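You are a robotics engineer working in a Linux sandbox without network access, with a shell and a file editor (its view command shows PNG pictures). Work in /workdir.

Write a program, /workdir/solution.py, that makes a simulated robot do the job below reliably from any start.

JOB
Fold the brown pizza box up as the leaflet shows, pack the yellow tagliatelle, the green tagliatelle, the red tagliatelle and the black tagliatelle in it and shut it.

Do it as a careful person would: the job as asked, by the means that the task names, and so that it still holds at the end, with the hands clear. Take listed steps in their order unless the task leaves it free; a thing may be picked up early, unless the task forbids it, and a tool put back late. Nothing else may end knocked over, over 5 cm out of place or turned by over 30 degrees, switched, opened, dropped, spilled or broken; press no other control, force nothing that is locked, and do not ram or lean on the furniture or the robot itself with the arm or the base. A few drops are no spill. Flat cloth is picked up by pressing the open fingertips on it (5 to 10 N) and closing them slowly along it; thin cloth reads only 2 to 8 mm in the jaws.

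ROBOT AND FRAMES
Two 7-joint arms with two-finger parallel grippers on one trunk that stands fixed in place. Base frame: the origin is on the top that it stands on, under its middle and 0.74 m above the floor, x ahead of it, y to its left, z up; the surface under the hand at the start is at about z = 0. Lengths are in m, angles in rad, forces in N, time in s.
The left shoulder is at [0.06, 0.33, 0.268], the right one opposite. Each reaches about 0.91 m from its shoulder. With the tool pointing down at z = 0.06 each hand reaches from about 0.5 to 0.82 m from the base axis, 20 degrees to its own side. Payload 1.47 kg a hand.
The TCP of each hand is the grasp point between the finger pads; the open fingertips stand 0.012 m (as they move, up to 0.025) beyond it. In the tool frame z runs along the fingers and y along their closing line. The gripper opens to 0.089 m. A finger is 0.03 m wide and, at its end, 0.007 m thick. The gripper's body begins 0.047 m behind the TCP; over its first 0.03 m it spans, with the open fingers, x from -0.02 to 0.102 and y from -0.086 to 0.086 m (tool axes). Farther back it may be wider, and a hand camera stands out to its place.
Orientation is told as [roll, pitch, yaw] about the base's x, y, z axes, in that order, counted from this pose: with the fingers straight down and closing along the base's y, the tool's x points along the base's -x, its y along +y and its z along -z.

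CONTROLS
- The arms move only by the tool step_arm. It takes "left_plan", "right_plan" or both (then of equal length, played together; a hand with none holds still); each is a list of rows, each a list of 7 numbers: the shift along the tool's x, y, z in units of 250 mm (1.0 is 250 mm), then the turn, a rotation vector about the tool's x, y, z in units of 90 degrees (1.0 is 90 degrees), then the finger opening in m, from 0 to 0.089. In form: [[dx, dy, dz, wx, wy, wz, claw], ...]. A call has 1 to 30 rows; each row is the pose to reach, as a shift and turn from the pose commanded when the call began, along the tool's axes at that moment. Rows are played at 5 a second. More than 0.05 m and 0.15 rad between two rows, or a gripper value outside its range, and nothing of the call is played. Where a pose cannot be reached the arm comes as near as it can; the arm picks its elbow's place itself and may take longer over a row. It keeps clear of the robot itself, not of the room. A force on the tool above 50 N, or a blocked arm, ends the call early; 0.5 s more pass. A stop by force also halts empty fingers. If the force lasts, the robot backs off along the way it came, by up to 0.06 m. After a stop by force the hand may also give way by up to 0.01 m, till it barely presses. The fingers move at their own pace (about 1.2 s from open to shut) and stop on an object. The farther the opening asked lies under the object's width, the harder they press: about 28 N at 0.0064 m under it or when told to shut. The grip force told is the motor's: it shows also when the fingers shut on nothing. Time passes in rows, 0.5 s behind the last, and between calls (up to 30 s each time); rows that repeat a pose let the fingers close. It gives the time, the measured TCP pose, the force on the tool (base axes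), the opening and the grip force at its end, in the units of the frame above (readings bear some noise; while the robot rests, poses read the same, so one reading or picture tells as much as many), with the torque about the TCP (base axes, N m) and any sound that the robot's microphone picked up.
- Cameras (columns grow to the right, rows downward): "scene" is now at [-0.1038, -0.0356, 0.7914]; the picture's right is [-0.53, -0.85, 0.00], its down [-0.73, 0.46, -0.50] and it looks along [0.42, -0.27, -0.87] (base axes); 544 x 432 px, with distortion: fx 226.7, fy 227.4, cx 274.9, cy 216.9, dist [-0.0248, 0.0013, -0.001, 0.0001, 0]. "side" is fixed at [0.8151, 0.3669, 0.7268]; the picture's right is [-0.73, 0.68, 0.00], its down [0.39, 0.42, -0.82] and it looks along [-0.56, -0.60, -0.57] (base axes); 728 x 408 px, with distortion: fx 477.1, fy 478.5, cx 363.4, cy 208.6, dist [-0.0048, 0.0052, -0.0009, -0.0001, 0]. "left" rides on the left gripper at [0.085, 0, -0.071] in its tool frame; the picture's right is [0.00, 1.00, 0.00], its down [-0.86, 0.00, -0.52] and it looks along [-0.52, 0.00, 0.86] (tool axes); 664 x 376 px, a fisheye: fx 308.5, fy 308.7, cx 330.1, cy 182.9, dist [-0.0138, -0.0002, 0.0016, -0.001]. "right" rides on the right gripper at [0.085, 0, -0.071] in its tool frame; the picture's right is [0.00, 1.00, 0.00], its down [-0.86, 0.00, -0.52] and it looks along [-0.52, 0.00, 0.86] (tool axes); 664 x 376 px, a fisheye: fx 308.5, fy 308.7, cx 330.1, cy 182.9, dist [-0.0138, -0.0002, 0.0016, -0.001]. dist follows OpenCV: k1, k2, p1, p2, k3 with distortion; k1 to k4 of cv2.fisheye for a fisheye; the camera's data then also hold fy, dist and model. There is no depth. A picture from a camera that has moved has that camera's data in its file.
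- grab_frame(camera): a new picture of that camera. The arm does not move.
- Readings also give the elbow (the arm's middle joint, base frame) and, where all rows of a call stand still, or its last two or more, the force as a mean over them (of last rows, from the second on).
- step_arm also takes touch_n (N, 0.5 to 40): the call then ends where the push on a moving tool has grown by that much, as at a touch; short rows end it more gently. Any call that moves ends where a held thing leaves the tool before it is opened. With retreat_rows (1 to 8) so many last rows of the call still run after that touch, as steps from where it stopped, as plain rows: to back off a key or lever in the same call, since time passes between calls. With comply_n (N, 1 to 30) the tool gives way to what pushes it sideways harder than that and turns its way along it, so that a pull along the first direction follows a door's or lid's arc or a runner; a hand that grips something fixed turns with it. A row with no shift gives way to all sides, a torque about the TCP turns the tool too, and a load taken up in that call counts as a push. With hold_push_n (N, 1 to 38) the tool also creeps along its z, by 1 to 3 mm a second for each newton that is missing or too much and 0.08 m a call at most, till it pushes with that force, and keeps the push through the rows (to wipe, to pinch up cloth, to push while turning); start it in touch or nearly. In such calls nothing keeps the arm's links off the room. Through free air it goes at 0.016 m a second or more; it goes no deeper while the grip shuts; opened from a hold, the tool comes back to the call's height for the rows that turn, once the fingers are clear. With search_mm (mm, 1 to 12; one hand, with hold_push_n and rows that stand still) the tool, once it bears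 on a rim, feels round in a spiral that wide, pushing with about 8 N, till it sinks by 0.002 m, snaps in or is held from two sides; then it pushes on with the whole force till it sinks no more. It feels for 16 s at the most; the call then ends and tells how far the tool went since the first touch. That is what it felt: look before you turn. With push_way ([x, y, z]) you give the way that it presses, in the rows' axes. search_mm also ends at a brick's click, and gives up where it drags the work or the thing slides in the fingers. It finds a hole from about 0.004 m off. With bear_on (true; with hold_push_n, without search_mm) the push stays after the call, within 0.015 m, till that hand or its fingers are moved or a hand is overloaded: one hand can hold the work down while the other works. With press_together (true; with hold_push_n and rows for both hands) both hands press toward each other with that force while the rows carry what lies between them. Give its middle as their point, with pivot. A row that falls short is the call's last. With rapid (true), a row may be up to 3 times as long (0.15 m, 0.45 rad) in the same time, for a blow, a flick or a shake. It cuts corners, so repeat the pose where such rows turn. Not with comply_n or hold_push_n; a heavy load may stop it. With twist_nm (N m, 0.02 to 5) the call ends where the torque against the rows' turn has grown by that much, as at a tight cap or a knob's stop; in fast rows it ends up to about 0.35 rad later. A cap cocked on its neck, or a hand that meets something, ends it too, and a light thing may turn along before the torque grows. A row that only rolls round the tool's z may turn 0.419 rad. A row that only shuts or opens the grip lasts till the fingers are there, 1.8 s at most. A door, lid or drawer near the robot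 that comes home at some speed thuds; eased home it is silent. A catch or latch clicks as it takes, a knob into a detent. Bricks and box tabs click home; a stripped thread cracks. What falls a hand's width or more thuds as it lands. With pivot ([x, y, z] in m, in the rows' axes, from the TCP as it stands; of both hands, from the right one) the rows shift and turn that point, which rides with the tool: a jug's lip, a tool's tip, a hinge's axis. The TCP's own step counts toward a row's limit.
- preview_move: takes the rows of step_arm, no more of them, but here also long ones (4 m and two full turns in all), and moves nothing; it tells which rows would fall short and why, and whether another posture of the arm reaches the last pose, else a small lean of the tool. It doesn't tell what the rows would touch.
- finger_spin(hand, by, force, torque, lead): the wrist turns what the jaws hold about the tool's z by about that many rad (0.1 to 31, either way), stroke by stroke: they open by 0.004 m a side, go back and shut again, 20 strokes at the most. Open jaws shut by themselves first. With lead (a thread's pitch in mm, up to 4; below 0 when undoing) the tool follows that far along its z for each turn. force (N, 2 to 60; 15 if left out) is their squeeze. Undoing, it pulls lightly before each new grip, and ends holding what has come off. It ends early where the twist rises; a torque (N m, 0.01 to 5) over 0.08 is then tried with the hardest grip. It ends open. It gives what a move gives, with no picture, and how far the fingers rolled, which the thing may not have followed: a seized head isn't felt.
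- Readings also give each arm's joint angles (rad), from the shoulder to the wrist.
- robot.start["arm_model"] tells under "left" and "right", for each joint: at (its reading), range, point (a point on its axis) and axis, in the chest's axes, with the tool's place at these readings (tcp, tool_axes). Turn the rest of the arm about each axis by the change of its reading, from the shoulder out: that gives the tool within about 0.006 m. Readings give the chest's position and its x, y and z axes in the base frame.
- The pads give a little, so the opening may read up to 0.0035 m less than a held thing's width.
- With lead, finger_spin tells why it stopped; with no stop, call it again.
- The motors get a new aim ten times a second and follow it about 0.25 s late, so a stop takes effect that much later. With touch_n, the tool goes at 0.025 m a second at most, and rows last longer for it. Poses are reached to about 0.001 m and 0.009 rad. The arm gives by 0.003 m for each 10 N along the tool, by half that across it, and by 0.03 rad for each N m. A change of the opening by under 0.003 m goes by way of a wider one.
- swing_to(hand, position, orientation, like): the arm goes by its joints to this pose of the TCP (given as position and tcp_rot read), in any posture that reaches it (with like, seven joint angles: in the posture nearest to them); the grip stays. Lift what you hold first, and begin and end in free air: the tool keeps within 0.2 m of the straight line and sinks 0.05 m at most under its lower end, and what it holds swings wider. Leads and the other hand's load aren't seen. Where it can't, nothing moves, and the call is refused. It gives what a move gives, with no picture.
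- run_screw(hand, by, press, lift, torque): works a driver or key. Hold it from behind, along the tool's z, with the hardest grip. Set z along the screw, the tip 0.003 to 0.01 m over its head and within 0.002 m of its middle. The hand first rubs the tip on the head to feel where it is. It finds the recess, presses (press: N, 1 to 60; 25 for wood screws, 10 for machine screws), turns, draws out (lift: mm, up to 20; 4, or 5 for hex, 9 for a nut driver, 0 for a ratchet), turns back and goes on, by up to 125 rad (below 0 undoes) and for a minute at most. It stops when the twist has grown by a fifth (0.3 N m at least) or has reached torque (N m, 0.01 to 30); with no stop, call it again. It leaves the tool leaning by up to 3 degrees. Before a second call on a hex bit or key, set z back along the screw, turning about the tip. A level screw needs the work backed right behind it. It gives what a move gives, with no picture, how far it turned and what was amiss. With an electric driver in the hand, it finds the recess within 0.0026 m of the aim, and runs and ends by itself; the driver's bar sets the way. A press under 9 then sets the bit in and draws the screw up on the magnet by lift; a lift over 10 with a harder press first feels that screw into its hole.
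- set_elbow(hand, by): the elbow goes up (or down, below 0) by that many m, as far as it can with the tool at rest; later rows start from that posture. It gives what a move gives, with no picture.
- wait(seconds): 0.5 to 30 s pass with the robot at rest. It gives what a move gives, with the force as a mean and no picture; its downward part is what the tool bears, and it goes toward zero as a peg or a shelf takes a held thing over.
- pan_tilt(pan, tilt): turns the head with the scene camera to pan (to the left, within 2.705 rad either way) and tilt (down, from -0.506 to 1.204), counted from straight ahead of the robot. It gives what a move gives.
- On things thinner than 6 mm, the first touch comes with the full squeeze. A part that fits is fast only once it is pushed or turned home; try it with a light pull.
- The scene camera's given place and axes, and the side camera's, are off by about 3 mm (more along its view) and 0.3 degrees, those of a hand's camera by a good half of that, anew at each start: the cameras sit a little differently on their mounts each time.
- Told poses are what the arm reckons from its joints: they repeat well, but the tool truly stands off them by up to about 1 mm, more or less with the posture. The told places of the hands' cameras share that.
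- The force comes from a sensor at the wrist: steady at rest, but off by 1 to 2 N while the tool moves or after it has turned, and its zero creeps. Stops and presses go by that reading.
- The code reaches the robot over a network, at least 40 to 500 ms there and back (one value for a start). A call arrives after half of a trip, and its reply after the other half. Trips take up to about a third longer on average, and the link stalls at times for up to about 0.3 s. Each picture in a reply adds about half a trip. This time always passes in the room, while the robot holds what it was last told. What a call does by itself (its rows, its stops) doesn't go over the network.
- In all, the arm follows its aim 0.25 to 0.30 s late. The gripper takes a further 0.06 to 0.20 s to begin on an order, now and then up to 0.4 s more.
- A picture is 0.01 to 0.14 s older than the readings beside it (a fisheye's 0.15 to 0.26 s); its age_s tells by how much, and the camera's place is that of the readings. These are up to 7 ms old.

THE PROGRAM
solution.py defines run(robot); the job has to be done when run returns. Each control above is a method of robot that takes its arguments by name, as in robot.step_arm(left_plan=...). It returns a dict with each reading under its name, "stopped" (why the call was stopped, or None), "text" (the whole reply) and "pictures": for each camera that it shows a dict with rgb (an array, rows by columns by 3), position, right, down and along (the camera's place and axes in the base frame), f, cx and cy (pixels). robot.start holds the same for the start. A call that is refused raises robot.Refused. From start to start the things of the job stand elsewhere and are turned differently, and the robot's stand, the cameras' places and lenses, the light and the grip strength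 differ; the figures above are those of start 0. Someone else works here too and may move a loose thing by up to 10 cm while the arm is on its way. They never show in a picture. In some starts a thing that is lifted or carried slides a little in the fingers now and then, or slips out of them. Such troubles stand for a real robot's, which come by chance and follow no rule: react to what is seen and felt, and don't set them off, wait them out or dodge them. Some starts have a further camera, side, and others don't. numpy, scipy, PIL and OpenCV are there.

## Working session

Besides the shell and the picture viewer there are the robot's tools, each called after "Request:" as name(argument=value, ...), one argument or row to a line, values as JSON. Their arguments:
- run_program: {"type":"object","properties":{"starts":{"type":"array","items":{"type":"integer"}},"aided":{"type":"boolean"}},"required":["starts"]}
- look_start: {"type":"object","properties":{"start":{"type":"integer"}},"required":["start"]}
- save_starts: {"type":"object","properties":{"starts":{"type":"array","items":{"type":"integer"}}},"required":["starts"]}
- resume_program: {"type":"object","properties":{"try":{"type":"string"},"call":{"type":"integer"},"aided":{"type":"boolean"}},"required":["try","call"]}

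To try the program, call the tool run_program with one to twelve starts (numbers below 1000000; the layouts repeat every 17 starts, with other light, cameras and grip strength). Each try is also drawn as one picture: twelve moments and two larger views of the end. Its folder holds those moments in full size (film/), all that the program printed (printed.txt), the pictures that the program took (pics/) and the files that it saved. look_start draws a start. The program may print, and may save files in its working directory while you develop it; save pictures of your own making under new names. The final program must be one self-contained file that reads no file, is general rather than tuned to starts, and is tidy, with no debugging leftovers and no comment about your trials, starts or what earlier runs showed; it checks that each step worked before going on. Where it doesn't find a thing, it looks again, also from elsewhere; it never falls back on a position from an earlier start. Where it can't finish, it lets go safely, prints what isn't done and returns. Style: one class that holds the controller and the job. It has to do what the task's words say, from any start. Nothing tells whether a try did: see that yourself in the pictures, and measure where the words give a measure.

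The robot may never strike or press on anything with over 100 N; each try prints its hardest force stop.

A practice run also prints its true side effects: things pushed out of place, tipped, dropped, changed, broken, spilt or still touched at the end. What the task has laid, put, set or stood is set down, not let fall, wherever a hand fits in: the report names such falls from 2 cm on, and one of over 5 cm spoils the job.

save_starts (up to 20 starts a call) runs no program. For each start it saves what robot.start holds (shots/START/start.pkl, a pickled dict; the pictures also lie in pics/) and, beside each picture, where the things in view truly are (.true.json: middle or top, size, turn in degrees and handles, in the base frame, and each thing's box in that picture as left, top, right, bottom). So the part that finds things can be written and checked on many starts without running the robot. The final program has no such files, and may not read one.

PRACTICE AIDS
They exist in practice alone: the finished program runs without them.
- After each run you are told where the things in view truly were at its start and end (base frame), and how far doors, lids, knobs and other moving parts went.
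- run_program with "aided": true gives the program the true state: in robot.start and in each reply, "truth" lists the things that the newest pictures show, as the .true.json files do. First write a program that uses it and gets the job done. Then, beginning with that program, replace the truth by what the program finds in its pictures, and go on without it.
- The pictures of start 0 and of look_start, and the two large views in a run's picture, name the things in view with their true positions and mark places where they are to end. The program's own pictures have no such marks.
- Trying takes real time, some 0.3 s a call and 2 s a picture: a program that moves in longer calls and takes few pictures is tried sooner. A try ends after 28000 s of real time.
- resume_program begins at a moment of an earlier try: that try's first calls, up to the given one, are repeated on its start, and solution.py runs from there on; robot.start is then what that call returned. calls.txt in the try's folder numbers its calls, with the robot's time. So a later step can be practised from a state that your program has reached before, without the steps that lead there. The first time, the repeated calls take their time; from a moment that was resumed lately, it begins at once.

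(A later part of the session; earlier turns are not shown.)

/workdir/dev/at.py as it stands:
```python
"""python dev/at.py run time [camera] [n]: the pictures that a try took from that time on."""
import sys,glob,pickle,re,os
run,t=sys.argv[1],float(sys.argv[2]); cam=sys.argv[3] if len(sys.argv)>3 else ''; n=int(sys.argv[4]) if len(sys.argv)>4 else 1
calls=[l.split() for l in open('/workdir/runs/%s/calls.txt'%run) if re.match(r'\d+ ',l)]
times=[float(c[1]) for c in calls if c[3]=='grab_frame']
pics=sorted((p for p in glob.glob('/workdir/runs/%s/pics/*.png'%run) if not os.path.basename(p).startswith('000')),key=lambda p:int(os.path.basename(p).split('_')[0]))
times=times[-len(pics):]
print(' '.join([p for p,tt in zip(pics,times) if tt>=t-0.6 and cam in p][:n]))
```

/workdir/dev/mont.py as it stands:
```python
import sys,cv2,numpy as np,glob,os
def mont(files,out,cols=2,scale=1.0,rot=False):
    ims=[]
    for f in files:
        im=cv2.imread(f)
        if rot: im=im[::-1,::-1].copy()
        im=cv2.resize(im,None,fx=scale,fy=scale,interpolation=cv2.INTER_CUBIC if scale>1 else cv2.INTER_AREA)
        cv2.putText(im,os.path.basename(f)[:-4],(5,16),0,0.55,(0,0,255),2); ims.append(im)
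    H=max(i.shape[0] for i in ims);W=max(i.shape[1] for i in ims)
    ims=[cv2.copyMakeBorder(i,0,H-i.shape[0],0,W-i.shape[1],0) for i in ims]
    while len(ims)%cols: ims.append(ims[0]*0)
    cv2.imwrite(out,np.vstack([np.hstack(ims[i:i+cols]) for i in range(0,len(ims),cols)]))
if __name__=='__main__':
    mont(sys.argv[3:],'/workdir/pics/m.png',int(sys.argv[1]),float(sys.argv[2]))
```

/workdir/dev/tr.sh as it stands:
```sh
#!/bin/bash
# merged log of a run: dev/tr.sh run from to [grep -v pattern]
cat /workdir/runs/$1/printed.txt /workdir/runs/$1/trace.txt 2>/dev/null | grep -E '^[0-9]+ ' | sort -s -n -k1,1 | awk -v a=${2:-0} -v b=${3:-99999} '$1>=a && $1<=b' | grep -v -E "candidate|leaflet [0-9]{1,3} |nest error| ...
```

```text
truly, parts that move: brown pizza box right back ear turns from 90 (shut) to 0 (open) degrees: 0 at the start, -25.4 to 157 on the way, 89.5 at the end; brown pizza box right side turns from 90 (shut) to 0 (open) degrees: 0 at the start, 0 to 146.9 on the way, 89.4 at the end; brown pizza box right lid wing turns from 90 (shut) to 0 (open) degrees: 0 at the start, 0 to 149.2 on the way, 88 at the end; brown pizza box right front ear turns from 90 (shut) to 0 (open) degrees: -0 at the start, -25 to 161.2 on the way, 89.6 at the end; brown pizza box back wall turns from 90 (shut) to 0 (open) degrees: -0 at the start, -0.2 to 90.5 on the way, 87.7 at the end; brown pizza box lid turns from 90 (shut) to 0 (open) degrees: 0 at the start, -3.4 to 93.2 on the way, 93.2 at the end; brown pizza box front wall turns from 90 (shut) to 0 (open) degrees: -0 at the start, -0.2 to 90.6 on the way, 89.6 at the end; brown pizza box lid flap turns from 90 (shut) to 0 (open) degrees: 0 at the start, 0 to 111.8 on the way, 86.6 at the end
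The box is folded, packed and shut.
real 1148 sim 734
rms [1.237 1.499 0.211]

start 90: the program ran to its end; ended at 1153 s after 572 calls; force stops 0; side effects: none; picture: runs/061_start90/film.png
truly, at the start (base frame, m): brown pizza box middle [0.167, -0.132, 0.002], turned -3.0 degrees; yellow tagliatelle middle [0.384, -0.415, 0.014], turned 77.0 degrees; brown pizza box inside top [0.167, -0.13, 0.003], turned -3.0 degrees; green tagliatelle middle [0.505, -0.682, 0.014], turned 15.0 degrees; red tagliatelle middle [0.173, -0.475, 0.026], turned -178.0 degrees; black tagliatelle middle [0.192, -0.561, 0.026], turned -138.0 degrees; leaflet middle [0.431, -0.055, 0.133], turned -92.0 degrees; brown pizza box right back ear middle [0.291, -0.016, 0.002], turned to 0.0 degrees (shut 90.0, open 0.0); brown pizza box right lid wing middle [0.288, 0.107, 0.002], turned to 0.0 degrees (shut 90.0, open 0.0); brown pizza box right side middle [0.285, -0.138, 0.002], turned to 0.0 degrees (shut 90.0, open 0.0); brown pizza box back wall middle [0.174, -0.009, 0.002], turned to -0.0 degrees (shut 90.0, open 0.0); brown pizza box lid middle [0.18, 0.109, 0.002], turned to 0.0 degrees (shut 90.0, open 0.0); pasta board middle [0.134, -0.529, 0.006], turned -78.0 degrees; brown pizza box right front ear middle [0.279, -0.261, 0.002], turned to -0.0 degrees (shut 90.0, open 0.0); brown pizza box lid flap middle [0.186, 0.222, 0.002], turned to 0.0 degrees (shut 90.0, open 0.0); brown pizza box left back ear middle [0.056, -0.004, 0.002], turned to 0.0 degrees (shut 90.0, open 0.0)
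truly, at the end (base frame, m): brown pizza box middle [0.209, -0.073, 0.002], turned -6.0 degrees; yellow tagliatelle middle [0.253, -0.037, 0.017], turned 37.0 degrees; brown pizza box inside top [0.209, -0.071, 0.003], turned -6.0 degrees; green tagliatelle middle [0.175, -0.03, 0.017], turned 95.0 degrees; red tagliatelle middle [0.243, -0.109, 0.017], turned -18.0 degrees; black tagliatelle middle [0.17, -0.104, 0.017], turned -87.0 degrees; brown pizza box back wall middle [0.218, 0.024, 0.028], turned to 87.7 degrees (shut 90.0, open 0.0); brown pizza box right back ear middle [0.28, 0.014, 0.028], turned to 89.5 degrees (shut 90.0, open 0.0); brown pizza box left back ear middle [0.156, 0.026, 0.028], turned to 89.5 degrees (shut 90.0, open 0.0); brown pizza box lid middle [0.209, -0.066, 0.052], turned to 93.7 degrees (shut 90.0, open 0.0); leaflet middle [0.437, -0.056, 0.133], turned -92.0 degrees; brown pizza box right lid wing middle [0.295, -0.077, 0.031], turned to 91.7 degrees (shut 90.0, open 0.0); brown pizza box right side middle [0.3, -0.082, 0.028], turned to 89.5 degrees (shut 90.0, open 0.0); brown pizza box left lid wing middle [0.124, -0.06, 0.031], turned to 92.6 degrees (shut 90.0, open 0.0); brown pizza box left side middle [0.117, -0.064, 0.028], turned to 89.5 degrees (shut 90.0, open 0.0); brown pizza box wall top middle [0.2, -0.166, 0.054], turned to 92.2 degrees (shut 90.0, open 0.0)
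truly, parts that move: brown pizza box right back ear turns from 90 (shut) to 0 (open) degrees: 0 at the start, -26.3 to 156.5 on the way, 89.5 at the end; brown pizza box right lid wing turns from 90 (shut) to 0 (open) degrees: 0 at the start, 0 to 155 on the way, 91.7 at the end; brown pizza box right side turns from 90 (shut) to 0 (open) degrees: 0 at the start, 0 to 147.2 on the way, 89.5 at the end; brown pizza box back wall turns from 90 (shut) to 0 (open) degrees: -0 at the start, -0.2 to 90.5 on the way, 87.7 at the end; brown pizza box lid turns from 90 (shut) to 0 (open) degrees: 0 at the start, -10.6 to 93.7 on the way, 93.7 at the end; brown pizza box right front ear turns from 90 (shut) to 0 (open) degrees: -0 at the start, -25.9 to 164.9 on the way, 89.6 at the end; brown pizza box lid flap turns from 90 (shut) to 0 (open) degrees: 0 at the start, 0 to 110.6 on the way, 86.1 at the end; brown pizza box left back ear turns from 90 (shut) to 0 (open) degrees: 0 at the start, -33.4 to 157.6 on the way, 89.5 at the end
The box is folded, packed and shut.
real 1623 sim 1150
rms [1.917 1.24  0.175]

start 91: the program ran to its end; ended at 1080 s after 666 calls; force stops 0; side effects: none; picture: runs/061_start91/film.png
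truly, at the start (base frame, m): brown pizza box middle [0.188, 0.134, 0.002], turned 9.0 degrees; yellow tagliatelle middle [0.432, -0.129, 0.014], turned 86.0 degrees; brown pizza box inside top [0.188, 0.135, 0.003], turned 9.0 degrees; green tagliatelle middle [0.567, -0.309, 0.014], turned 40.0 degrees; red tagliatelle middle [0.222, -0.136, 0.026], turned 169.0 degrees; black tagliatelle middle [0.221, -0.224, 0.026], turned -151.0 degrees; leaflet middle [0.489, 0.166, 0.133], turned -82.0 degrees; crumb tray middle [0.37, -0.32, 0.01], turned -3.0 degrees; brown pizza box right front ear middle [0.324, 0.032, 0.002], turned to -0.0 degrees (shut 90.0, open 0.0); brown pizza box right side middle [0.304, 0.153, 0.002], turned to 0.0 degrees (shut 90.0, open 0.0); brown pizza box front wall middle [0.208, 0.012, 0.002], turned to -0.0 degrees (shut 90.0, open 0.0); brown pizza box wall top middle [0.213, -0.018, 0.002], turned to -0.0 degrees (shut 90.0, open 0.0); pasta board middle [0.171, -0.179, 0.006], turned -91.0 degrees; brown pizza box inner wall middle [0.218, -0.047, 0.002], turned to -0.0 degrees (shut 90.0, open 0.0); brown pizza box right back ear middle [0.284, 0.274, 0.002], turned to 0.0 degrees (shut 90.0, open 0.0); brown pizza box back wall middle [0.168, 0.255, 0.002], turned to -0.0 degrees (shut 90.0, open 0.0)
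truly, at the end (base frame, m): brown pizza box middle [0.268, 0.17, 0.002], turned 4.0 degrees; yellow tagliatelle middle [0.304, 0.211, 0.017], turned 106.0 degrees; brown pizza box inside top [0.268, 0.172, 0.003], turned 4.0 degrees; red tagliatelle middle [0.309, 0.134, 0.017], turned 127.0 degrees; black tagliatelle middle [0.229, 0.13, 0.017], turned -42.0 degrees; brown pizza box wall top middle [0.274, 0.077, 0.055], turned to 87.7 degrees (shut 90.0, open 0.0); brown pizza box left front ear middle [0.212, 0.073, 0.028], turned to 89.6 degrees (shut 90.0, open 0.0); brown pizza box front wall middle [0.274, 0.074, 0.028], turned to 89.5 degrees (shut 90.0, open 0.0); brown pizza box inner wall middle [0.274, 0.081, 0.029], turned to 91.5 degrees (shut 90.0, open 0.0); brown pizza box lid flap middle [0.274, 0.085, 0.028], turned to 86.1 degrees (shut 90.0, open 0.0); brown pizza box back wall middle [0.261, 0.268, 0.028], turned to 87.7 degrees (shut 90.0, open 0.0); brown pizza box right back ear middle [0.324, 0.268, 0.028], turned to 89.5 degrees (shut 90.0, open 0.0); brown pizza box right front ear middle [0.336, 0.081, 0.028], turned to 89.6 degrees (shut 90.0, open 0.0); brown pizza box lid middle [0.267, 0.177, 0.052], turned to 93.6 degrees (shut 90.0, open 0.0); brown pizza box left back ear middle [0.199, 0.259, 0.028], turned to 89.5 degrees (shut 90.0, open 0.0); brown pizza box left lid wing middle [0.181, 0.168, 0.031], turned to 89.6 degrees (shut 90.0, open 0.0)
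truly, parts that move: brown pizza box right front ear turns from 90 (shut) to 0 (open) degrees: -0 at the start, -28.9 to 156.6 on the way, 89.6 at the end; brown pizza box right side turns from 90 (shut) to 0 (open) degrees: 0 at the start, 0 to 148.6 on the way, 89.5 at the end; brown pizza box front wall turns from 90 (shut) to 0 (open) degrees: -0 at the start, -0.2 to 90.5 on the way, 89.5 at the end; brown pizza box wall top turns from 90 (shut) to 0 (open) degrees: -0 at the start, -0.7 to 90.4 on the way, 87.7 at the end; brown pizza box inner wall turns from 90 (shut) to 0 (open) degrees: -0 at the start, -0 to 124 on the way, 91.5 at the end; brown pizza box right back ear turns from 90 (shut) to 0 (open) degrees: 0 at the start, -29.4 to 159.3 on the way, 89.5 at the end; brown pizza box back wall turns from 90 (shut) to 0 (open) degrees: -0 at the start, -0.2 to 90.5 on the way, 87.7 at the end; brown pizza box right lid wing turns from 90 (shut) to 0 (open) degrees: 0 at the start, 0 to 153.1 on the way, 88.5 at the end
The box is folded, packed and shut.
real 1650 sim 1079
rms [1.238 1.538 0.251]

start 93: the program ran to its end; ended at 976 s after 619 calls; force stops 1, the hardest at 50 N; side effects: none; picture: runs/061_start93/film.png
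truly, at the start (base frame, m): brown pizza box middle [0.137, -0.142, 0.002], turned -2.0 degrees; yellow tagliatelle middle [0.383, -0.482, 0.014], turned 65.0 degrees; brown pizza box inside top [0.137, -0.14, 0.003], turned -2.0 degrees; green tagliatelle middle [0.509, -0.612, 0.014], turned 36.0 degrees; red tagliatelle middle [0.211, -0.48, 0.026], turned 164.0 degrees; black tagliatelle middle [0.202, -0.567, 0.026], turned -156.0 degrees; leaflet middle [0.41, -0.141, 0.133], turned -83.0 degrees; pasta board middle [0.156, -0.518, 0.006], turned -96.0 degrees; brown pizza box right back ear middle [0.26, -0.024, 0.002], turned to 0.0 degrees (shut 90.0, open 0.0); brown pizza box right side middle [0.255, -0.147, 0.002], turned to 0.0 degrees (shut 90.0, open 0.0); brown pizza box right lid wing middle [0.255, 0.098, 0.002], turned to 0.0 degrees (shut 90.0, open 0.0); crumb tray middle [0.37, -0.62, 0.01], turned -3.0 degrees
truly, at the end (base frame, m): brown pizza box middle [0.217, 0.162, 0.002], turned -52.0 degrees; yellow tagliatelle middle [0.271, 0.159, 0.017], turned -174.0 degrees; brown pizza box inside top [0.218, 0.163, 0.003], turned -52.0 degrees; green tagliatelle middle [0.222, 0.221, 0.017], turned -174.0 degrees; brown pizza box back wall middle [0.294, 0.223, 0.028], turned to 87.7 degrees (shut 90.0, open 0.0); brown pizza box right back ear middle [0.329, 0.171, 0.028], turned to 89.5 degrees (shut 90.0, open 0.0); brown pizza box lid middle [0.222, 0.167, 0.053], turned to 93.1 degrees (shut 90.0, open 0.0); brown pizza box left lid wing middle [0.166, 0.233, 0.032], turned to 90.6 degrees (shut 90.0, open 0.0); brown pizza box left side middle [0.16, 0.234, 0.028], turned to 89.7 degrees (shut 90.0, open 0.0); brown pizza box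 right lid wing middle [0.273, 0.096, 0.032], turned to 90.8 degrees (shut 90.0, open 0.0); brown pizza box right side middle [0.273, 0.09, 0.028], turned to 89.9 degrees (shut 90.0, open 0.0); leaflet middle [0.414, -0.151, 0.133], turned -83.0 degrees; brown pizza box wall top middle [0.143, 0.104, 0.054], turned to 91.1 degrees (shut 90.0, open 0.0); brown pizza box lid flap middle [0.15, 0.11, 0.03], turned to 86.7 degrees (shut 90.0, open 0.0); brown pizza box inner wall middle [0.146, 0.107, 0.028], turned to 88.1 degrees (shut 90.0, open 0.0); brown pizza box front wall middle [0.141, 0.102, 0.028], turned to 89.5 degrees (shut 90.0, open 0.0)
truly, parts that move: brown pizza box right back ear turns from 90 (shut) to 0 (open) degrees: 0 at the start, -27.8 to 164.1 on the way, 89.5 at the end; brown pizza box right side turns from 90 (shut) to 0 (open) degrees: 0 at the start, 0 to 148.2 on the way, 89.9 at the end; brown pizza box right lid wing turns from 90 (shut) to 0 (open) degrees: 0 at the start, 0 to 153.9 on the way, 90.8 at the end; brown pizza box right front ear turns from 90 (shut) to 0 (open) degrees: -0 at the start, -27.8 to 157 on the way, 89.6 at the end; brown pizza box lid flap turns from 90 (shut) to 0 (open) degrees: 0 at the start, 0 to 113.2 on the way, 86.7 at the end; brown pizza box lid turns from 90 (shut) to 0 (open) degrees: 0 at the start, -7.3 to 93.1 on the way, 93.1 at the end; brown pizza box back wall turns from 90 (shut) to 0 (open) degrees: -0 at the start, -0.2 to 90.5 on the way, 87.7 at the end; brown pizza box front wall turns from 90 (shut) to 0 (open) degrees: -0 at the start, -0.2 to 90.6 on the way, 89.5 at the end
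The box is folded, packed and shut.
real 1433 sim 974
rms [2.043 1.488 0.299]

start 96: the program ran to its end; ended at 519 s after 282 calls; force stops 0; side effects: none; picture: runs/061_start96/film.png
truly, at the start (base frame, m): brown pizza box middle [0.186, -0.144, 0.002], turned -5.0 degrees; yellow tagliatelle middle [0.438, -0.37, 0.014], turned 73.0 degrees; brown pizza box inside top [0.187, -0.142, 0.003], turned -5.0 degrees; green tagliatelle middle [0.507, -0.524, 0.014], turned 41.0 degrees; red tagliatelle middle [0.183, -0.459, 0.026], turned -167.0 degrees; black tagliatelle middle [0.217, -0.54, 0.026], turned -127.0 degrees; leaflet middle [0.467, -0.085, 0.133], turned -88.0 degrees; brown pizza box right back ear middle [0.315, -0.033, 0.002], turned to 0.0 degrees (shut 90.0, open 0.0); brown pizza box right side middle [0.304, -0.155, 0.002], turned to 0.0 degrees (shut 90.0, open 0.0); brown pizza box right lid wing middle [0.317, 0.09, 0.002], turned to 0.0 degrees (shut 90.0, open 0.0); brown pizza box back wall middle [0.198, -0.021, 0.002], turned to -0.0 degrees (shut 90.0, open 0.0); pasta board middle [0.154, -0.519, 0.006], turned -67.0 degrees; brown pizza box lid middle [0.209, 0.097, 0.002], turned to 0.0 degrees (shut 90.0, open 0.0); brown pizza box right front ear middle [0.292, -0.277, 0.002], turned to -0.0 degrees (shut 90.0, open 0.0); brown pizza box lid flap middle [0.219, 0.21, 0.002], turned to 0.0 degrees (shut 90.0, open 0.0)
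truly, at the end (base frame, m): brown pizza box middle [0.255, 0.116, 0.002], turned -12.0 degrees; yellow tagliatelle middle [0.438, -0.37, 0.014], turned 73.0 degrees; brown pizza box inside top [0.255, 0.118, 0.003], turned -12.0 degrees; green tagliatelle middle [0.507, -0.524, 0.014], turned 41.0 degrees; red tagliatelle middle [0.183, -0.459, 0.026], turned -167.0 degrees; black tagliatelle middle [0.217, -0.54, 0.026], turned -127.0 degrees; brown pizza box inner wall middle [0.225, -0.022, 0.068], turned to 47.1 degrees (shut 90.0, open 0.0); brown pizza box wall top middle [0.226, -0.019, 0.04], turned to 0.3 degrees (shut 90.0, open 0.0); brown pizza box right front ear middle [0.3, 0.006, 0.032], turned to 80.9 degrees (shut 90.0, open 0.0); brown pizza box front wall middle [0.231, 0.002, 0.019], turned to 42.2 degrees (shut 90.0, open 0.0); brown pizza box right back ear middle [0.341, 0.197, 0.032], turned to 81.5 degrees (shut 90.0, open 0.0); brown pizza box left front ear middle [0.171, 0.035, 0.031], turned to 82.6 degrees (shut 90.0, open 0.0); brown pizza box lid middle [0.306, 0.352, 0.002], turned to 0.0 degrees (shut 90.0, open 0.0); brown pizza box right lid wing middle [0.412, 0.333, 0.002], turned to 0.3 degrees (shut 90.0, open 0.0); leaflet middle [0.468, -0.086, 0.133], turned -88.0 degrees; brown pizza box back wall middle [0.281, 0.237, 0.002], turned to -0.0 degrees (shut 90.0, open 0.0)
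truly, parts that move: brown pizza box right back ear turns from 90 (shut) to 0 (open) degrees: 0 at the start, -23 to 161.5 on the way, 81.5 at the end; brown pizza box right side turns from 90 (shut) to 0 (open) degrees: 0 at the start, 0 to 146.1 on the way, 81.5 at the end; brown pizza box right lid wing turns from 90 (shut) to 0 (open) degrees: 0 at the start, 0 to 0.3 on the way, 0.3 at the end; brown pizza box back wall turns from 90 (shut) to 0 (open) degrees: -0 at the start, -0 to 0.4 on the way, -0 at the end; brown pizza box lid turns from 90 (shut) to 0 (open) degrees: 0 at the start, -0.1 to 0 on the way, 0 at the end; brown pizza box right front ear turns from 90 (shut) to 0 (open) degrees: -0 at the start, -22.7 to 159.1 on the way, 80.9 at the end; brown pizza box lid flap turns from 90 (shut) to 0 (open) degrees: 0 at the start, 0 to 0 on the way, 0 at the end; brown pizza box inner wall turns from 90 (shut) to 0 (open) degrees: -0 at the start, -0 to 82.3 on the way, 47.1 at the end
Not finished: could not fold the inner wall.
real 1046 sim 518
rms [1.52  0.98  0.223]

start 97: the program ran to its end; ended at 846 s after 567 calls; force stops 1, the hardest at 50 N; side effects: none; picture: runs/061_start97/film.png
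truly, at the start (base frame, m): brown pizza box middle [0.185, -0.145, 0.002], turned 9.0 degrees; yellow tagliatelle middle [0.459, -0.458, 0.014], turned 86.0 degrees; brown pizza box inside top [0.185, -0.143, 0.003], turned 9.0 degrees; green tagliatelle middle [0.5, -0.556, 0.014], turned -6.0 degrees; red tagliatelle middle [0.191, -0.439, 0.026], turned 177.0 degrees; black tagliatelle middle [0.202, -0.526, 0.026], turned -143.0 degrees; leaflet middle [0.451, -0.123, 0.133], turned -82.0 degrees; brown pizza box right side middle [0.302, -0.126, 0.002], turned to 0.0 degrees (shut 90.0, open 0.0); brown pizza box right back ear middle [0.283, -0.005, 0.002], turned to 0.0 degrees (shut 90.0, open 0.0); brown pizza box right front ear middle [0.321, -0.247, 0.002], turned to -0.0 degrees (shut 90.0, open 0.0); brown pizza box right lid wing middle [0.253, 0.114, 0.002], turned to 0.0 degrees (shut 90.0, open 0.0); brown pizza box back wall middle [0.166, -0.023, 0.002], turned to -0.0 degrees (shut 90.0, open 0.0); pasta board middle [0.147, -0.489, 0.006], turned -83.0 degrees; brown pizza box front wall middle [0.205, -0.267, 0.002], turned to -0.0 degrees (shut 90.0, open 0.0); brown pizza box wall top middle [0.21, -0.296, 0.002], turned to -0.0 degrees (shut 90.0, open 0.0); brown pizza box lid middle [0.147, 0.093, 0.002], turned to 0.0 degrees (shut 90.0, open 0.0)
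truly, at the end (base frame, m): brown pizza box middle [0.275, 0.202, 0.002], turned -58.0 degrees; yellow tagliatelle middle [0.332, 0.189, 0.017], turned 126.0 degrees; brown pizza box inside top [0.277, 0.203, 0.003], turned -58.0 degrees; green tagliatelle middle [0.291, 0.255, 0.017], turned 59.0 degrees; red tagliatelle middle [0.263, 0.151, 0.017], turned -84.0 degrees; brown pizza box wall top middle [0.195, 0.153, 0.055], turned to 80.2 degrees (shut 90.0, open 0.0); brown pizza box inner wall middle [0.199, 0.155, 0.03], turned to 98.9 degrees (shut 90.0, open 0.0); brown pizza box front wall middle [0.193, 0.151, 0.028], turned to 89.6 degrees (shut 90.0, open 0.0); brown pizza box lid flap middle [0.202, 0.157, 0.028], turned to 86.4 degrees (shut 90.0, open 0.0); brown pizza box right front ear middle [0.228, 0.1, 0.028], turned to 89.6 degrees (shut 90.0, open 0.0); brown pizza box back wall middle [0.358, 0.253, 0.028], turned to 88.0 degrees (shut 90.0, open 0.0); brown pizza box left front ear middle [0.163, 0.206, 0.028], turned to 89.6 degrees (shut 90.0, open 0.0); brown pizza box left back ear middle [0.322, 0.304, 0.028], turned to 90.2 degrees (shut 90.0, open 0.0); brown pizza box lid middle [0.281, 0.205, 0.052], turned to 93.5 degrees (shut 90.0, open 0.0); brown pizza box right back ear middle [0.387, 0.198, 0.028], turned to 90.2 degrees (shut 90.0, open 0.0); brown pizza box right lid wing middle [0.324, 0.13, 0.031], turned to 89.1 degrees (shut 90.0, open 0.0)
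truly, parts that move: brown pizza box right side turns from 90 (shut) to 0 (open) degrees: 0 at the start, 0 to 148.2 on the way, 89.5 at the end; brown pizza box right back ear turns from 90 (shut) to 0 (open) degrees: 0 at the start, -27.9 to 158.9 on the way, 90.2 at the end; brown pizza box right front ear turns from 90 (shut) to 0 (open) degrees: -0 at the start, -27.8 to 169.3 on the way, 89.6 at the end; brown pizza box right lid wing turns from 90 (shut) to 0 (open) degrees: 0 at the start, 0 to 151 on the way, 89.1 at the end; brown pizza box back wall turns from 90 (shut) to 0 (open) degrees: -0 at the start, -0.1 to 90.5 on the way, 88 at the end; brown pizza box front wall turns from 90 (shut) to 0 (open) degrees: -0 at the start, -0.2 to 90.6 on the way, 89.6 at the end; brown pizza box wall top turns from 90 (shut) to 0 (open) degrees: -0 at the start, -0.7 to 80.3 on the way, 80.2 at the end; brown pizza box lid turns from 90 (shut) to 0 (open) degrees: 0 at the start, -5.1 to 93.5 on the way, 93.5 at the end
The box is folded, packed and shut.
real 1334 sim 844
rms [0.888 1.469 0.193]

start 98: the program ran to its end; ended at 806 s after 564 calls; force stops 0; side effects: none; picture: runs/061_start98/film.png
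truly, at the start (base frame, m): brown pizza box middle [0.196, -0.169, 0.002], turned -6.0 degrees; yellow tagliatelle middle [0.465, -0.525, 0.014], turned 112.0 degrees; brown pizza box inside top [0.196, -0.167, 0.003], turned -6.0 degrees; green tagliatelle middle [0.524, -0.661, 0.014], turned -13.0 degrees; red tagliatelle middle [0.187, -0.447, 0.026], turned -177.0 degrees; black tagliatelle middle [0.207, -0.532, 0.026], turned -137.0 degrees; leaflet middle [0.466, -0.191, 0.133], turned -86.0 degrees; brown pizza box right back ear middle [0.326, -0.059, 0.002], turned to 0.0 degrees (shut 90.0, open 0.0); brown pizza box right lid wing middle [0.329, 0.063, 0.002], turned to 0.0 degrees (shut 90.0, open 0.0); brown pizza box right side middle [0.313, -0.181, 0.002], turned to 0.0 degrees (shut 90.0, open 0.0); brown pizza box back wall middle [0.209, -0.046, 0.002], turned to -0.0 degrees (shut 90.0, open 0.0); brown pizza box lid middle [0.222, 0.071, 0.002], turned to 0.0 degrees (shut 90.0, open 0.0); pasta board middle [0.149, -0.501, 0.006], turned -77.0 degrees; brown pizza box lid flap middle [0.234, 0.184, 0.002], turned to 0.0 degrees (shut 90.0, open 0.0); brown pizza box right front ear middle [0.3, -0.303, 0.002], turned to -0.0 degrees (shut 90.0, open 0.0); brown pizza box left back ear middle [0.092, -0.034, 0.002], turned to 0.0 degrees (shut 90.0, open 0.0)
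truly, at the end (base frame, m): brown pizza box middle [0.247, 0.118, 0.002], turned -47.0 degrees; yellow tagliatelle middle [0.302, 0.119, 0.017], turned -73.0 degrees; brown pizza box inside top [0.248, 0.119, 0.003], turned -47.0 degrees; green tagliatelle middle [0.25, 0.177, 0.017], turned 17.0 degrees; black tagliatelle middle [0.196, 0.125, 0.017], turned -77.0 degrees; brown pizza box back wall middle [0.319, 0.184, 0.028], turned to 87.7 degrees (shut 90.0, open 0.0); brown pizza box left back ear middle [0.274, 0.227, 0.028], turned to 89.5 degrees (shut 90.0, open 0.0); brown pizza box right back ear middle [0.358, 0.135, 0.028], turned to 89.5 degrees (shut 90.0, open 0.0); brown pizza box lid middle [0.252, 0.122, 0.053], turned to 93.4 degrees (shut 90.0, open 0.0); brown pizza box left lid wing middle [0.192, 0.184, 0.032], turned to 92.1 degrees (shut 90.0, open 0.0); brown pizza box left side middle [0.185, 0.185, 0.028], turned to 89.5 degrees (shut 90.0, open 0.0); brown pizza box right lid wing middle [0.309, 0.056, 0.032], turned to 90.6 degrees (shut 90.0, open 0.0); brown pizza box right side middle [0.309, 0.05, 0.028], turned to 89.5 degrees (shut 90.0, open 0.0); brown pizza box wall top middle [0.178, 0.054, 0.055], turned to 89.6 degrees (shut 90.0, open 0.0); brown pizza box lid flap middle [0.184, 0.06, 0.029], turned to 86.4 degrees (shut 90.0, open 0.0); brown pizza box inner wall middle [0.181, 0.057, 0.028], turned to 89.6 degrees (shut 90.0, open 0.0)
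truly, parts that move: brown pizza box right back ear turns from 90 (shut) to 0 (open) degrees: 0 at the start, -27.9 to 157.2 on the way, 89.5 at the end; brown pizza box right lid wing turns from 90 (shut) to 0 (open) degrees: 0 at the start, 0 to 153.6 on the way, 90.6 at the end; brown pizza box right side turns from 90 (shut) to 0 (open) degrees: 0 at the start, 0 to 148.2 on the way, 89.5 at the end; brown pizza box back wall turns from 90 (shut) to 0 (open) degrees: -0 at the start, -0.3 to 90.5 on the way, 87.7 at the end; brown pizza box lid turns from 90 (shut) to 0 (open) degrees: 0 at the start, -3.5 to 93.4 on the way, 93.4 at the end; brown pizza box lid flap turns from 90 (shut) to 0 (open) degrees: 0 at the start, -0.1 to 113.2 on the way, 86.4 at the end; brown pizza box right front ear turns from 90 (shut) to 0 (open) degrees: -0 at the start, -27.8 to 159.6 on the way, 89.6 at the end; brown pizza box left back ear turns from 90 (shut) to 0 (open) degrees: 0 at the start, -51.5 to 159.3 on the way, 89.5 at the end
The box is folded, packed and shut.
real 1306 sim 805
rms [1.613 2.516 0.203]

start 99: the program ran to its end; ended at 1230 s after 665 calls; force stops 1, the hardest at 50 N; side effects: none; picture: runs/061_start99/film.png
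truly, at the start (base frame, m): brown pizza box middle [0.061, 0.166, 0.002], turned -6.0 degrees; yellow tagliatelle middle [0.545, -0.12, 0.014], turned 92.0 degrees; brown pizza box inside top [0.061, 0.168, 0.003], turned -6.0 degrees; green tagliatelle middle [0.536, -0.273, 0.014], turned 26.0 degrees; red tagliatelle middle [0.191, -0.137, 0.026], turned 173.0 degrees; black tagliatelle middle [0.196, -0.225, 0.026], turned -147.0 degrees; leaflet middle [0.48, 0.202, 0.133], turned -88.0 degrees; crumb tray middle [0.37, -0.32, 0.01], turned -3.0 degrees; pasta board middle [0.144, -0.183, 0.006], turned -87.0 degrees; brown pizza box right side middle [0.179, 0.154, 0.002], turned to 0.0 degrees (shut 90.0, open 0.0); brown pizza box right front ear middle [0.166, 0.032, 0.002], turned to -0.0 degrees (shut 90.0, open 0.0); brown pizza box right back ear middle [0.19, 0.276, 0.002], turned to 0.0 degrees (shut 90.0, open 0.0)
truly, at the end (base frame, m): brown pizza box middle [0.275, 0.237, 0.002], turned -4.0 degrees; yellow tagliatelle middle [0.545, -0.12, 0.014], turned 92.0 degrees; brown pizza box inside top [0.275, 0.239, 0.003], turned -4.0 degrees; green tagliatelle middle [0.536, -0.273, 0.014], turned 26.0 degrees; red tagliatelle middle [0.191, -0.137, 0.026], turned 173.0 degrees; black tagliatelle middle [0.196, -0.225, 0.026], turned -147.0 degrees; brown pizza box wall top middle [0.269, 0.144, 0.055], turned to 79.7 degrees (shut 90.0, open 0.0); brown pizza box right lid wing middle [0.376, 0.473, 0.038], turned to 91.9 degrees (shut 90.0, open 0.0); brown pizza box front wall middle [0.269, 0.14, 0.028], turned to 89.6 degrees (shut 90.0, open 0.0); brown pizza box left front ear middle [0.207, 0.148, 0.029], turned to 89.6 degrees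 (shut 90.0, open 0.0); brown pizza box inner wall middle [0.269, 0.147, 0.03], turned to 99.4 degrees (shut 90.0, open 0.0); brown pizza box lid middle [0.29, 0.474, 0.017], turned to -24.2 degrees (shut 90.0, open 0.0); brown pizza box right back ear middle [0.343, 0.329, 0.028], turned to 85.0 degrees (shut 90.0, open 0.0); brown pizza box left lid wing middle [0.203, 0.484, 0.038], turned to 90.3 degrees (shut 90.0, open 0.0); brown pizza box right front ear middle [0.331, 0.14, 0.028], turned to 89.6 degrees (shut 90.0, open 0.0); brown pizza box back wall middle [0.282, 0.358, 0.011], turned to 21.7 degrees (shut 90.0, open 0.0)
truly, parts that move: brown pizza box right side turns from 90 (shut) to 0 (open) degrees: 0 at the start, 0 to 148.1 on the way, 89.6 at the end; brown pizza box right front ear turns from 90 (shut) to 0 (open) degrees: -0 at the start, -27.8 to 158.4 on the way, 89.6 at the end; brown pizza box right back ear turns from 90 (shut) to 0 (open) degrees: 0 at the start, -27.8 to 158.9 on the way, 85 at the end; brown pizza box inner wall turns from 90 (shut) to 0 (open) degrees: -0 at the start, -0 to 124.5 on the way, 99.4 at the end; brown pizza box wall top turns from 90 (shut) to 0 (open) degrees: -0 at the start, -0.4 to 80.3 on the way, 79.7 at the end; brown pizza box front wall turns from 90 (shut) to 0 (open) degrees: -0 at the start, -0.2 to 90.6 on the way, 89.6 at the end; brown pizza box left front ear turns from 90 (shut) to 0 (open) degrees: -0 at the start, -69.6 to 160 on the way, 89.6 at the end; brown pizza box left side turns from 90 (shut) to 0 (open) degrees: -0 at the start, -0.1 to 151.5 on the way, 88.8 at the end
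Not finished: could not fold the back wall.
real 1683 sim 1228
rms [1.487 1.18  0.219]

start 100: the program ran to its end; ended at 689 s after 500 calls; force stops 0; side effects: none; picture: runs/061_start100/film.png
truly, at the start (base frame, m): brown pizza box middle [0.199, -0.126, 0.002], turned -23.0 degrees; yellow tagliatelle middle [0.466, -0.539, 0.014], turned 92.0 degrees; brown pizza box inside top [0.2, -0.124, 0.003], turned -23.0 degrees; green tagliatelle middle [0.548, -0.529, 0.014], turned 12.0 degrees; red tagliatelle middle [0.251, -0.437, 0.026], turned 173.0 degrees; black tagliatelle middle [0.255, -0.525, 0.026], turned -147.0 degrees; leaflet middle [0.512, -0.179, 0.133], turned -92.0 degrees; brown pizza box right lid wing middle [0.394, 0.057, 0.002], turned to 0.0 degrees (shut 90.0, open 0.0); brown pizza box right back ear middle [0.355, -0.059, 0.002], turned to 0.0 degrees (shut 90.0, open 0.0); brown pizza box lid middle [0.293, 0.096, 0.002], turned to 0.0 degrees (shut 90.0, open 0.0); brown pizza box back wall middle [0.247, -0.012, 0.002], turned to -0.0 degrees (shut 90.0, open 0.0); brown pizza box right side middle [0.308, -0.172, 0.002], turned to 0.0 degrees (shut 90.0, open 0.0); brown pizza box lid flap middle [0.338, 0.201, 0.002], turned to 0.0 degrees (shut 90.0, open 0.0); pasta board middle [0.203, -0.483, 0.006], turned -87.0 degrees; brown pizza box left lid wing middle [0.195, 0.142, 0.002], turned to 0.0 degrees (shut 90.0, open 0.0); brown pizza box left back ear middle [0.138, 0.033, 0.002], turned to 0.0 degrees (shut 90.0, open 0.0)
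truly, at the end (base frame, m): brown pizza box middle [0.297, -0.073, 0.002], turned -4.0 degrees; yellow tagliatelle middle [0.345, -0.035, 0.017], turned -99.0 degrees; green tagliatelle middle [0.258, -0.027, 0.017], turned -90.0 degrees; red tagliatelle middle [0.335, -0.11, 0.017], turned -48.0 degrees; black tagliatelle middle [0.258, -0.105, 0.017], turned -68.0 degrees; brown pizza box back wall middle [0.305, 0.024, 0.028], turned to 87.8 degrees (shut 90.0, open 0.0); brown pizza box left back ear middle [0.242, 0.025, 0.028], turned to 89.7 degrees (shut 90.0, open 0.0); brown pizza box lid middle [0.298, -0.066, 0.052], turned to 93.8 degrees (shut 90.0, open 0.0); brown pizza box right lid wing middle [0.384, -0.076, 0.031], turned to 89.1 degrees (shut 90.0, open 0.0); brown pizza box right side middle [0.388, -0.08, 0.028], turned to 89.5 degrees (shut 90.0, open 0.0); brown pizza box left lid wing middle [0.211, -0.062, 0.031], turned to 92.2 degrees (shut 90.0, open 0.0); brown pizza box left side middle [0.206, -0.066, 0.028], turned to 89.5 degrees (shut 90.0, open 0.0); brown pizza box wall top middle [0.29, -0.166, 0.055], turned to 84.6 degrees (shut 90.0, open 0.0); brown pizza box lid flap middle [0.29, -0.158, 0.027], turned to 86.0 degrees (shut 90.0, open 0.0); brown pizza box inner wall middle [0.29, -0.163, 0.029], turned to 94.6 degrees (shut 90.0, open 0.0); brown pizza box right front ear middle [0.352, -0.171, 0.028], turned to 89.6 degrees (shut 90.0, open 0.0)
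truly, parts that move: brown pizza box right lid wing turns from 90 (shut) to 0 (open) degrees: 0 at the start, 0 to 151.2 on the way, 89.1 at the end; brown pizza box right back ear turns from 90 (shut) to 0 (open) degrees: 0 at the start, -46.8 to 160.8 on the way, 89.7 at the end; brown pizza box lid turns from 90 (shut) to 0 (open) degrees: 0 at the start, -23.2 to 93.8 on the way, 93.8 at the end; brown pizza box back wall turns from 90 (shut) to 0 (open) degrees: -0 at the start, -0.2 to 90.5 on the way, 87.8 at the end; brown pizza box right side turns from 90 (shut) to 0 (open) degrees: 0 at the start, -0.1 to 151.5 on the way, 89.5 at the end; brown pizza box lid flap turns from 90 (shut) to 0 (open) degrees: 0 at the start, 0 to 110.2 on the way, 86 at the end; brown pizza box left lid wing turns from 90 (shut) to 0 (open) degrees: 0 at the start, 0 to 156.7 on the way, 92.2 at the end; brown pizza box left back ear turns from 90 (shut) to 0 (open) degrees: 0 at the start, -25.9 to 161.1 on the way, 89.7 at the end
The box is folded, packed and shut.
real 1107 sim 688
rms [1.907 2.008 0.273]

start 101: the program ran to its end; ended at 933 s after 578 calls; force stops 0; side effects: none; picture: runs/061_start101/film.png
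truly, at the start (base frame, m): brown pizza box middle [0.163, -0.131, 0.002], turned -6.0 degrees; yellow tagliatelle middle [0.493, -0.523, 0.014], turned 69.0 degrees; brown pizza box inside top [0.163, -0.129, 0.003], turned -6.0 degrees; green tagliatelle middle [0.55, -0.626, 0.014], turned 16.0 degrees; red tagliatelle middle [0.298, -0.435, 0.026], turned 170.0 degrees; black tagliatelle middle [0.297, -0.523, 0.026], turned -150.0 degrees; leaflet middle [0.434, -0.063, 0.133], turned -91.0 degrees; pasta board middle [0.248, -0.479, 0.006], turned -90.0 degrees; brown pizza box right front ear middle [0.266, -0.266, 0.002], turned to -0.0 degrees (shut 90.0, open 0.0); brown pizza box inner wall middle [0.142, -0.312, 0.002], turned to -0.0 degrees (shut 90.0, open 0.0); brown pizza box right back ear middle [0.294, -0.022, 0.002], turned to 0.0 degrees (shut 90.0, open 0.0); crumb tray middle [0.37, -0.62, 0.01], turned -3.0 degrees; brown pizza box wall top middle [0.146, -0.283, 0.002], turned to -0.0 degrees (shut 90.0, open 0.0); brown pizza box right side middle [0.28, -0.144, 0.002], turned to 0.0 degrees (shut 90.0, open 0.0); brown pizza box front wall middle [0.149, -0.253, 0.002], turned to -0.0 degrees (shut 90.0, open 0.0); brown pizza box right lid wing middle [0.298, 0.1, 0.002], turned to 0.0 degrees (shut 90.0, open 0.0)
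truly, at the end (base frame, m): brown pizza box middle [0.208, -0.054, 0.002], turned -10.0 degrees; yellow tagliatelle middle [0.255, -0.02, 0.017], turned -91.0 degrees; green tagliatelle middle [0.176, -0.008, 0.017], turned 66.0 degrees; red tagliatelle middle [0.24, -0.096, 0.017], turned -50.0 degrees; black tagliatelle middle [0.162, -0.084, 0.017], turned -102.0 degrees; brown pizza box back wall middle [0.224, 0.042, 0.028], turned to 88.1 degrees (shut 90.0, open 0.0); brown pizza box right back ear middle [0.285, 0.028, 0.028], turned to 89.6 degrees (shut 90.0, open 0.0); brown pizza box left back ear middle [0.162, 0.049, 0.028], turned to 89.6 degrees (shut 90.0, open 0.0); brown pizza box lid middle [0.209, -0.047, 0.052], turned to 93.5 degrees (shut 90.0, open 0.0); pasta board middle [0.248, -0.479, 0.006], turned -90.0 degrees; brown pizza box right lid wing middle [0.295, -0.065, 0.031], turned to 89.5 degrees (shut 90.0, open 0.0); leaflet middle [0.438, -0.065, 0.133], turned -91.0 degrees; brown pizza box right side middle [0.298, -0.069, 0.028], turned to 89.5 degrees (shut 90.0, open 0.0); crumb tray middle [0.37, -0.62, 0.01], turned -3.0 degrees; brown pizza box left lid wing middle [0.124, -0.036, 0.031], turned to 91.8 degrees (shut 90.0, open 0.0); brown pizza box left side middle [0.118, -0.038, 0.028], turned to 89.5 degrees (shut 90.0, open 0.0)
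truly, parts that move: brown pizza box right front ear turns from 90 (shut) to 0 (open) degrees: -0 at the start, -27.3 to 163.2 on the way, 89.6 at the end; brown pizza box inner wall turns from 90 (shut) to 0 (open) degrees: -0 at the start, -0 to 110.5 on the way, 87.9 at the end; brown pizza box right back ear turns from 90 (shut) to 0 (open) degrees: 0 at the start, -27.7 to 158.8 on the way, 89.6 at the end; brown pizza box wall top turns from 90 (shut) to 0 (open) degrees: -0 at the start, -0 to 96.8 on the way, 91.3 at the end; brown pizza box right side turns from 90 (shut) to 0 (open) degrees: 0 at the start, 0 to 147.7 on the way, 89.5 at the end; brown pizza box front wall turns from 90 (shut) to 0 (open) degrees: -0 at the start, -0.1 to 90.5 on the way, 89.5 at the end; brown pizza box right lid wing turns from 90 (shut) to 0 (open) degrees: 0 at the start, 0 to 151.9 on the way, 89.5 at the end; brown pizza box back wall turns from 90 (shut) to 0 (open) degrees: -0 at the start, -0.2 to 90.5 on the way, 88.1 at the end
The box is folded, packed and shut.
real 1438 sim 932
rms [1.252 1.648 0.202]
```

```bash
cd /workdir; mkdir -p dev/src_v8; cp src/*.py dev/src_v8/; for r in 86 96; do W=130 dev/tr.sh 061_start$r 0 2000 "REFUSED|nest |before" | grep -A17 -m1 "STEP inner"; echo; done
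```

```text
300 STEP inner wall 2.2 right 0 [0.    0.079 0.028]
321   roll FW=56 WT=63 IW=38 RS=85 RFE=84 F [ 0. -2.  2.]
324   roll FW=76 WT=20 IW=11 RS=83 RFE=87 LS=82 LFE=87 F [ 1. -4.  2.]
330   roll FW=69 WT=46 IW=32 F [-0. -8. 16.]
330 ! HITCH a finger caught on the front wall
331 ! STOP left stopped in ): the held thing left the tool; the commanded pose is now the [] F [-0. -0.  2.] at [ 0.271 -0.282  0.
348 !  look 24 inspect FW=40 WT=36 IW=13 RFE=82 LFE=82 moved [-16.2  33.7  -0.1]  BAD WT 3/36 IW 66/13
348 here None inf
348 ! HITCH there is no room to work on the box
379 !  look 25 inspect    BAD WT 3/36 IW 66/13
379 here None inf
379 ! HITCH there is no room to work on the box
408 !  look 26 inspect    BAD WT 3/36 IW 66/13
408 here None inf
408 ! HITCH there is no room to work on the box
438 !  look 27 inspect    BAD WT 3/36 IW 66/13
438 here None inf
438 ! HITCH there is no room to work on the box

279 STEP inner wall 3.02 right 1 [0.007 0.079 0.031]
298   roll FW=65 WT=14 IW=82 RS=83 RFE=85 LS=85 LFE=86 F [-1. -1.  3.]
302   roll FW=77 WT=-4 IW=32 RFE=87 F [ 1. -4.  0.]
307   roll WT=4 IW=66 F [-4. -5. 22.]
307 ! HITCH a finger caught on the front wall
320 !  look 22 inspect FW=42 WT=0 IW=47 RFE=81 LFE=83 moved [ 5.4 35.7  1.4]  BAD IW 66/47
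320 here None inf
320 ! HITCH there is no room to work on the box
358 !  look 23 inspect    BAD IW 56/47
358 here None inf
358 ! HITCH there is no room to work on the box
390 !  look 24 inspect    BAD IW 56/47
390 here None inf
390 ! HITCH there is no room to work on the box
422 !  look 25 inspect    BAD IW 56/47
422 here None inf
422 ! HITCH there is no room to work on the box
454 !  look 26 inspect    BAD IW 56/47
```

```bash
cd /workdir; W=130 dev/tr.sh 061_start99 0 2000 "REFUSED|nest |before" | grep -A24 -m1 "STEP back wall"
```

```text
788 STEP back wall 1.15 left 22 [ 0.032 -0.045  0.031]
814   lifted BW=84 L=-33 RBE=89 F 
822 !  look 40 after BW=24 RBE=85   BAD L -12/-33
835 !  look 41 inspect L=-18   BAD L -10/-18
835 here back wall 2.11
851 STEP back wall 2.11 left 27 [-0.006 -0.091  0.085]
877   lifted BW=90 L=-41 RBE=90 F 
884 !  look 43 after BW=26 RBE=85   BAD L -19/-41
897 !  look 44 inspect L=-24   
897 here back wall 2.86
913 slide 1.79 left 1 [ 0.27   0.23  -1.246] 5
929  look 46 moved    
929 here back wall 1.83
943 STEP back wall 1.83 left 30 [-0.04  -0.037  0.028]
969   lifted L=-34 RBE=89 LBE=89 F 
976 !  look 48 after RBE=85 LBE=84   BAD L -25/-34
988 !  look 49 inspect L=-24   
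988 here back wall 2.22
1005 STEP back wall 2.22 left 36 [-0.04   0.008  0.028]
1031   lifted BW=84 L=-34 LBE=89 F 
1038  look 51 after BW=24 LBE=84   
1051 !  look 52 inspect L=-24   
1051 here back wall 2.17
1064 STEP back wall 2.17 left 30 [ 0.    -0.037  0.029]
1090   lifted L=-35 RBE=89 F 
```

```bash
cd /workdir; for r in runs/060_* runs/061_*; do echo -n "$(basename $r) "; grep -E "STEP inner|  roll |  click|NO CLICK" $r/trace.txt | sed -E 's/^[0-9]+ +//; s/ (RS|LS|RFE|LFE|RBE|LBE)=[0-9]+//g; s/STEP inner wall [0-9.]+ //; s/\[[^]]*\]//; s/ F *//; s/roll//' | tr '\n' '|'; echo; done | cut -c1-170; python dev/mont.py 3 0.75 $(python dev/at.py 061_start86 321 right 3) $(python dev/at.py 061_start96 298 right 3)
```

```text
060_start68 right 0 |W=60 WT=15 IW=86 F |W=77 WT=8 F |W=91 WT=54 IW=124 F |click WT=80 IW=100|
060_start69 right 1 |W=66 WT=57 IW=33 F |W=80 WT=59 IW=26 F |W=89 WT=97 IW=63 F |NO CLICK WT=76 IW=91|click WT=80 IW=100|
060_start70 right 0 |W=61 WT=13 IW=86 F |W=85 WT=6 IW=79 F |W=90 WT=53 IW=123 F |click WT=80 IW=100|
060_start74 
060_start75 right 0 |W=62 WT=16 IW=83 F |W=76 WT=9 IW=85 F |W=90 WT=42 IW=117 F |click WT=81 IW=100|
060_start76 
060_start77 right 0 |W=62 WT=13 IW=86 F |W=78 WT=6 IW=88 F |W=90 WT=48 IW=124 F |click WT=81 IW=100|
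060_start78 right 3 |W=61 WT=14 IW=86 F |W=77 WT=7 F |W=90 WT=36 IW=117 F |click WT=81 IW=100|
060_start79 left 1 |W=65 WT=57 IW=34 F |W=78 WT=60 IW=27 F |W=89 WT=95 IW=66 F |click WT=80 IW=100|
060_start80 right 0 |W=61 WT=14 IW=86 F |W=73 WT=-3 IW=43 F |W=75 WT=4 IW=72 F |right 0 |W=76 WT=6 IW=80 F |W=85 F |W=90 WT=18 IW=111 F |right 0 |W=67 WT=13 IW=83 F |W=76
061_start100 right 3 |W=62 WT=14 IW=84 F |W=78 WT=8 F |W=90 WT=47 IW=123 F |click WT=81 IW=99|
061_start101 left 1 |W=64 WT=62 IW=29 F |W=78 WT=64 IW=24 F |W=89 WT=97 IW=63 F |NO CLICK WT=73 IW=97|click WT=80 IW=101|
061_start85 right 0 |W=62 WT=16 IW=83 F |W=79 WT=9 F |W=90 WT=36 IW=118 F |click WT=81 IW=100|
061_start86 right 0 |W=56 WT=63 IW=38 F |W=76 WT=20 IW=11 F |W=69 WT=46 IW=32 F |
061_start87 right 2 |W=64 WT=14 IW=82 F |W=80 WT=7 F |W=90 WT=42 IW=122 F |click WT=81 IW=99|
061_start90 left 1 |W=65 WT=60 IW=31 F |W=78 WT=64 IW=24 F |W=89 WT=97 IW=63 F |NO CLICK WT=69 IW=107|click WT=80 IW=100|
061_start91 right 0 |W=62 WT=12 IW=86 F |W=77 WT=7 IW=88 F |W=90 WT=49 IW=124 F |click WT=81 IW=99|
061_start93 right 0 |W=62 WT=13 IW=85 F |W=78 WT=6 F |W=89 WT=26 IW=115 F |click WT=80 IW=100|
061_start96 right 1 |W=65 WT=14 IW=82 F |W=77 WT=-4 IW=32 F | WT=4 IW=66|
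061_start97 right 0 |W=61 WT=15 IW=85 F |W=77 WT=9 F |W=91 WT=45 IW=126 F |click WT=80 IW=100|
061_start98 right 2 |W=62 WT=14 IW=84 F |W=77 WT=7 IW=87 F |W=90 WT=53 IW=123 F |click WT=80 IW=100|
061_start99 right 3 |W=62 WT=13 IW=86 F |W=79 WT=6 F |W=91 WT=52 IW=124 F |click WT=80 IW=100|
```

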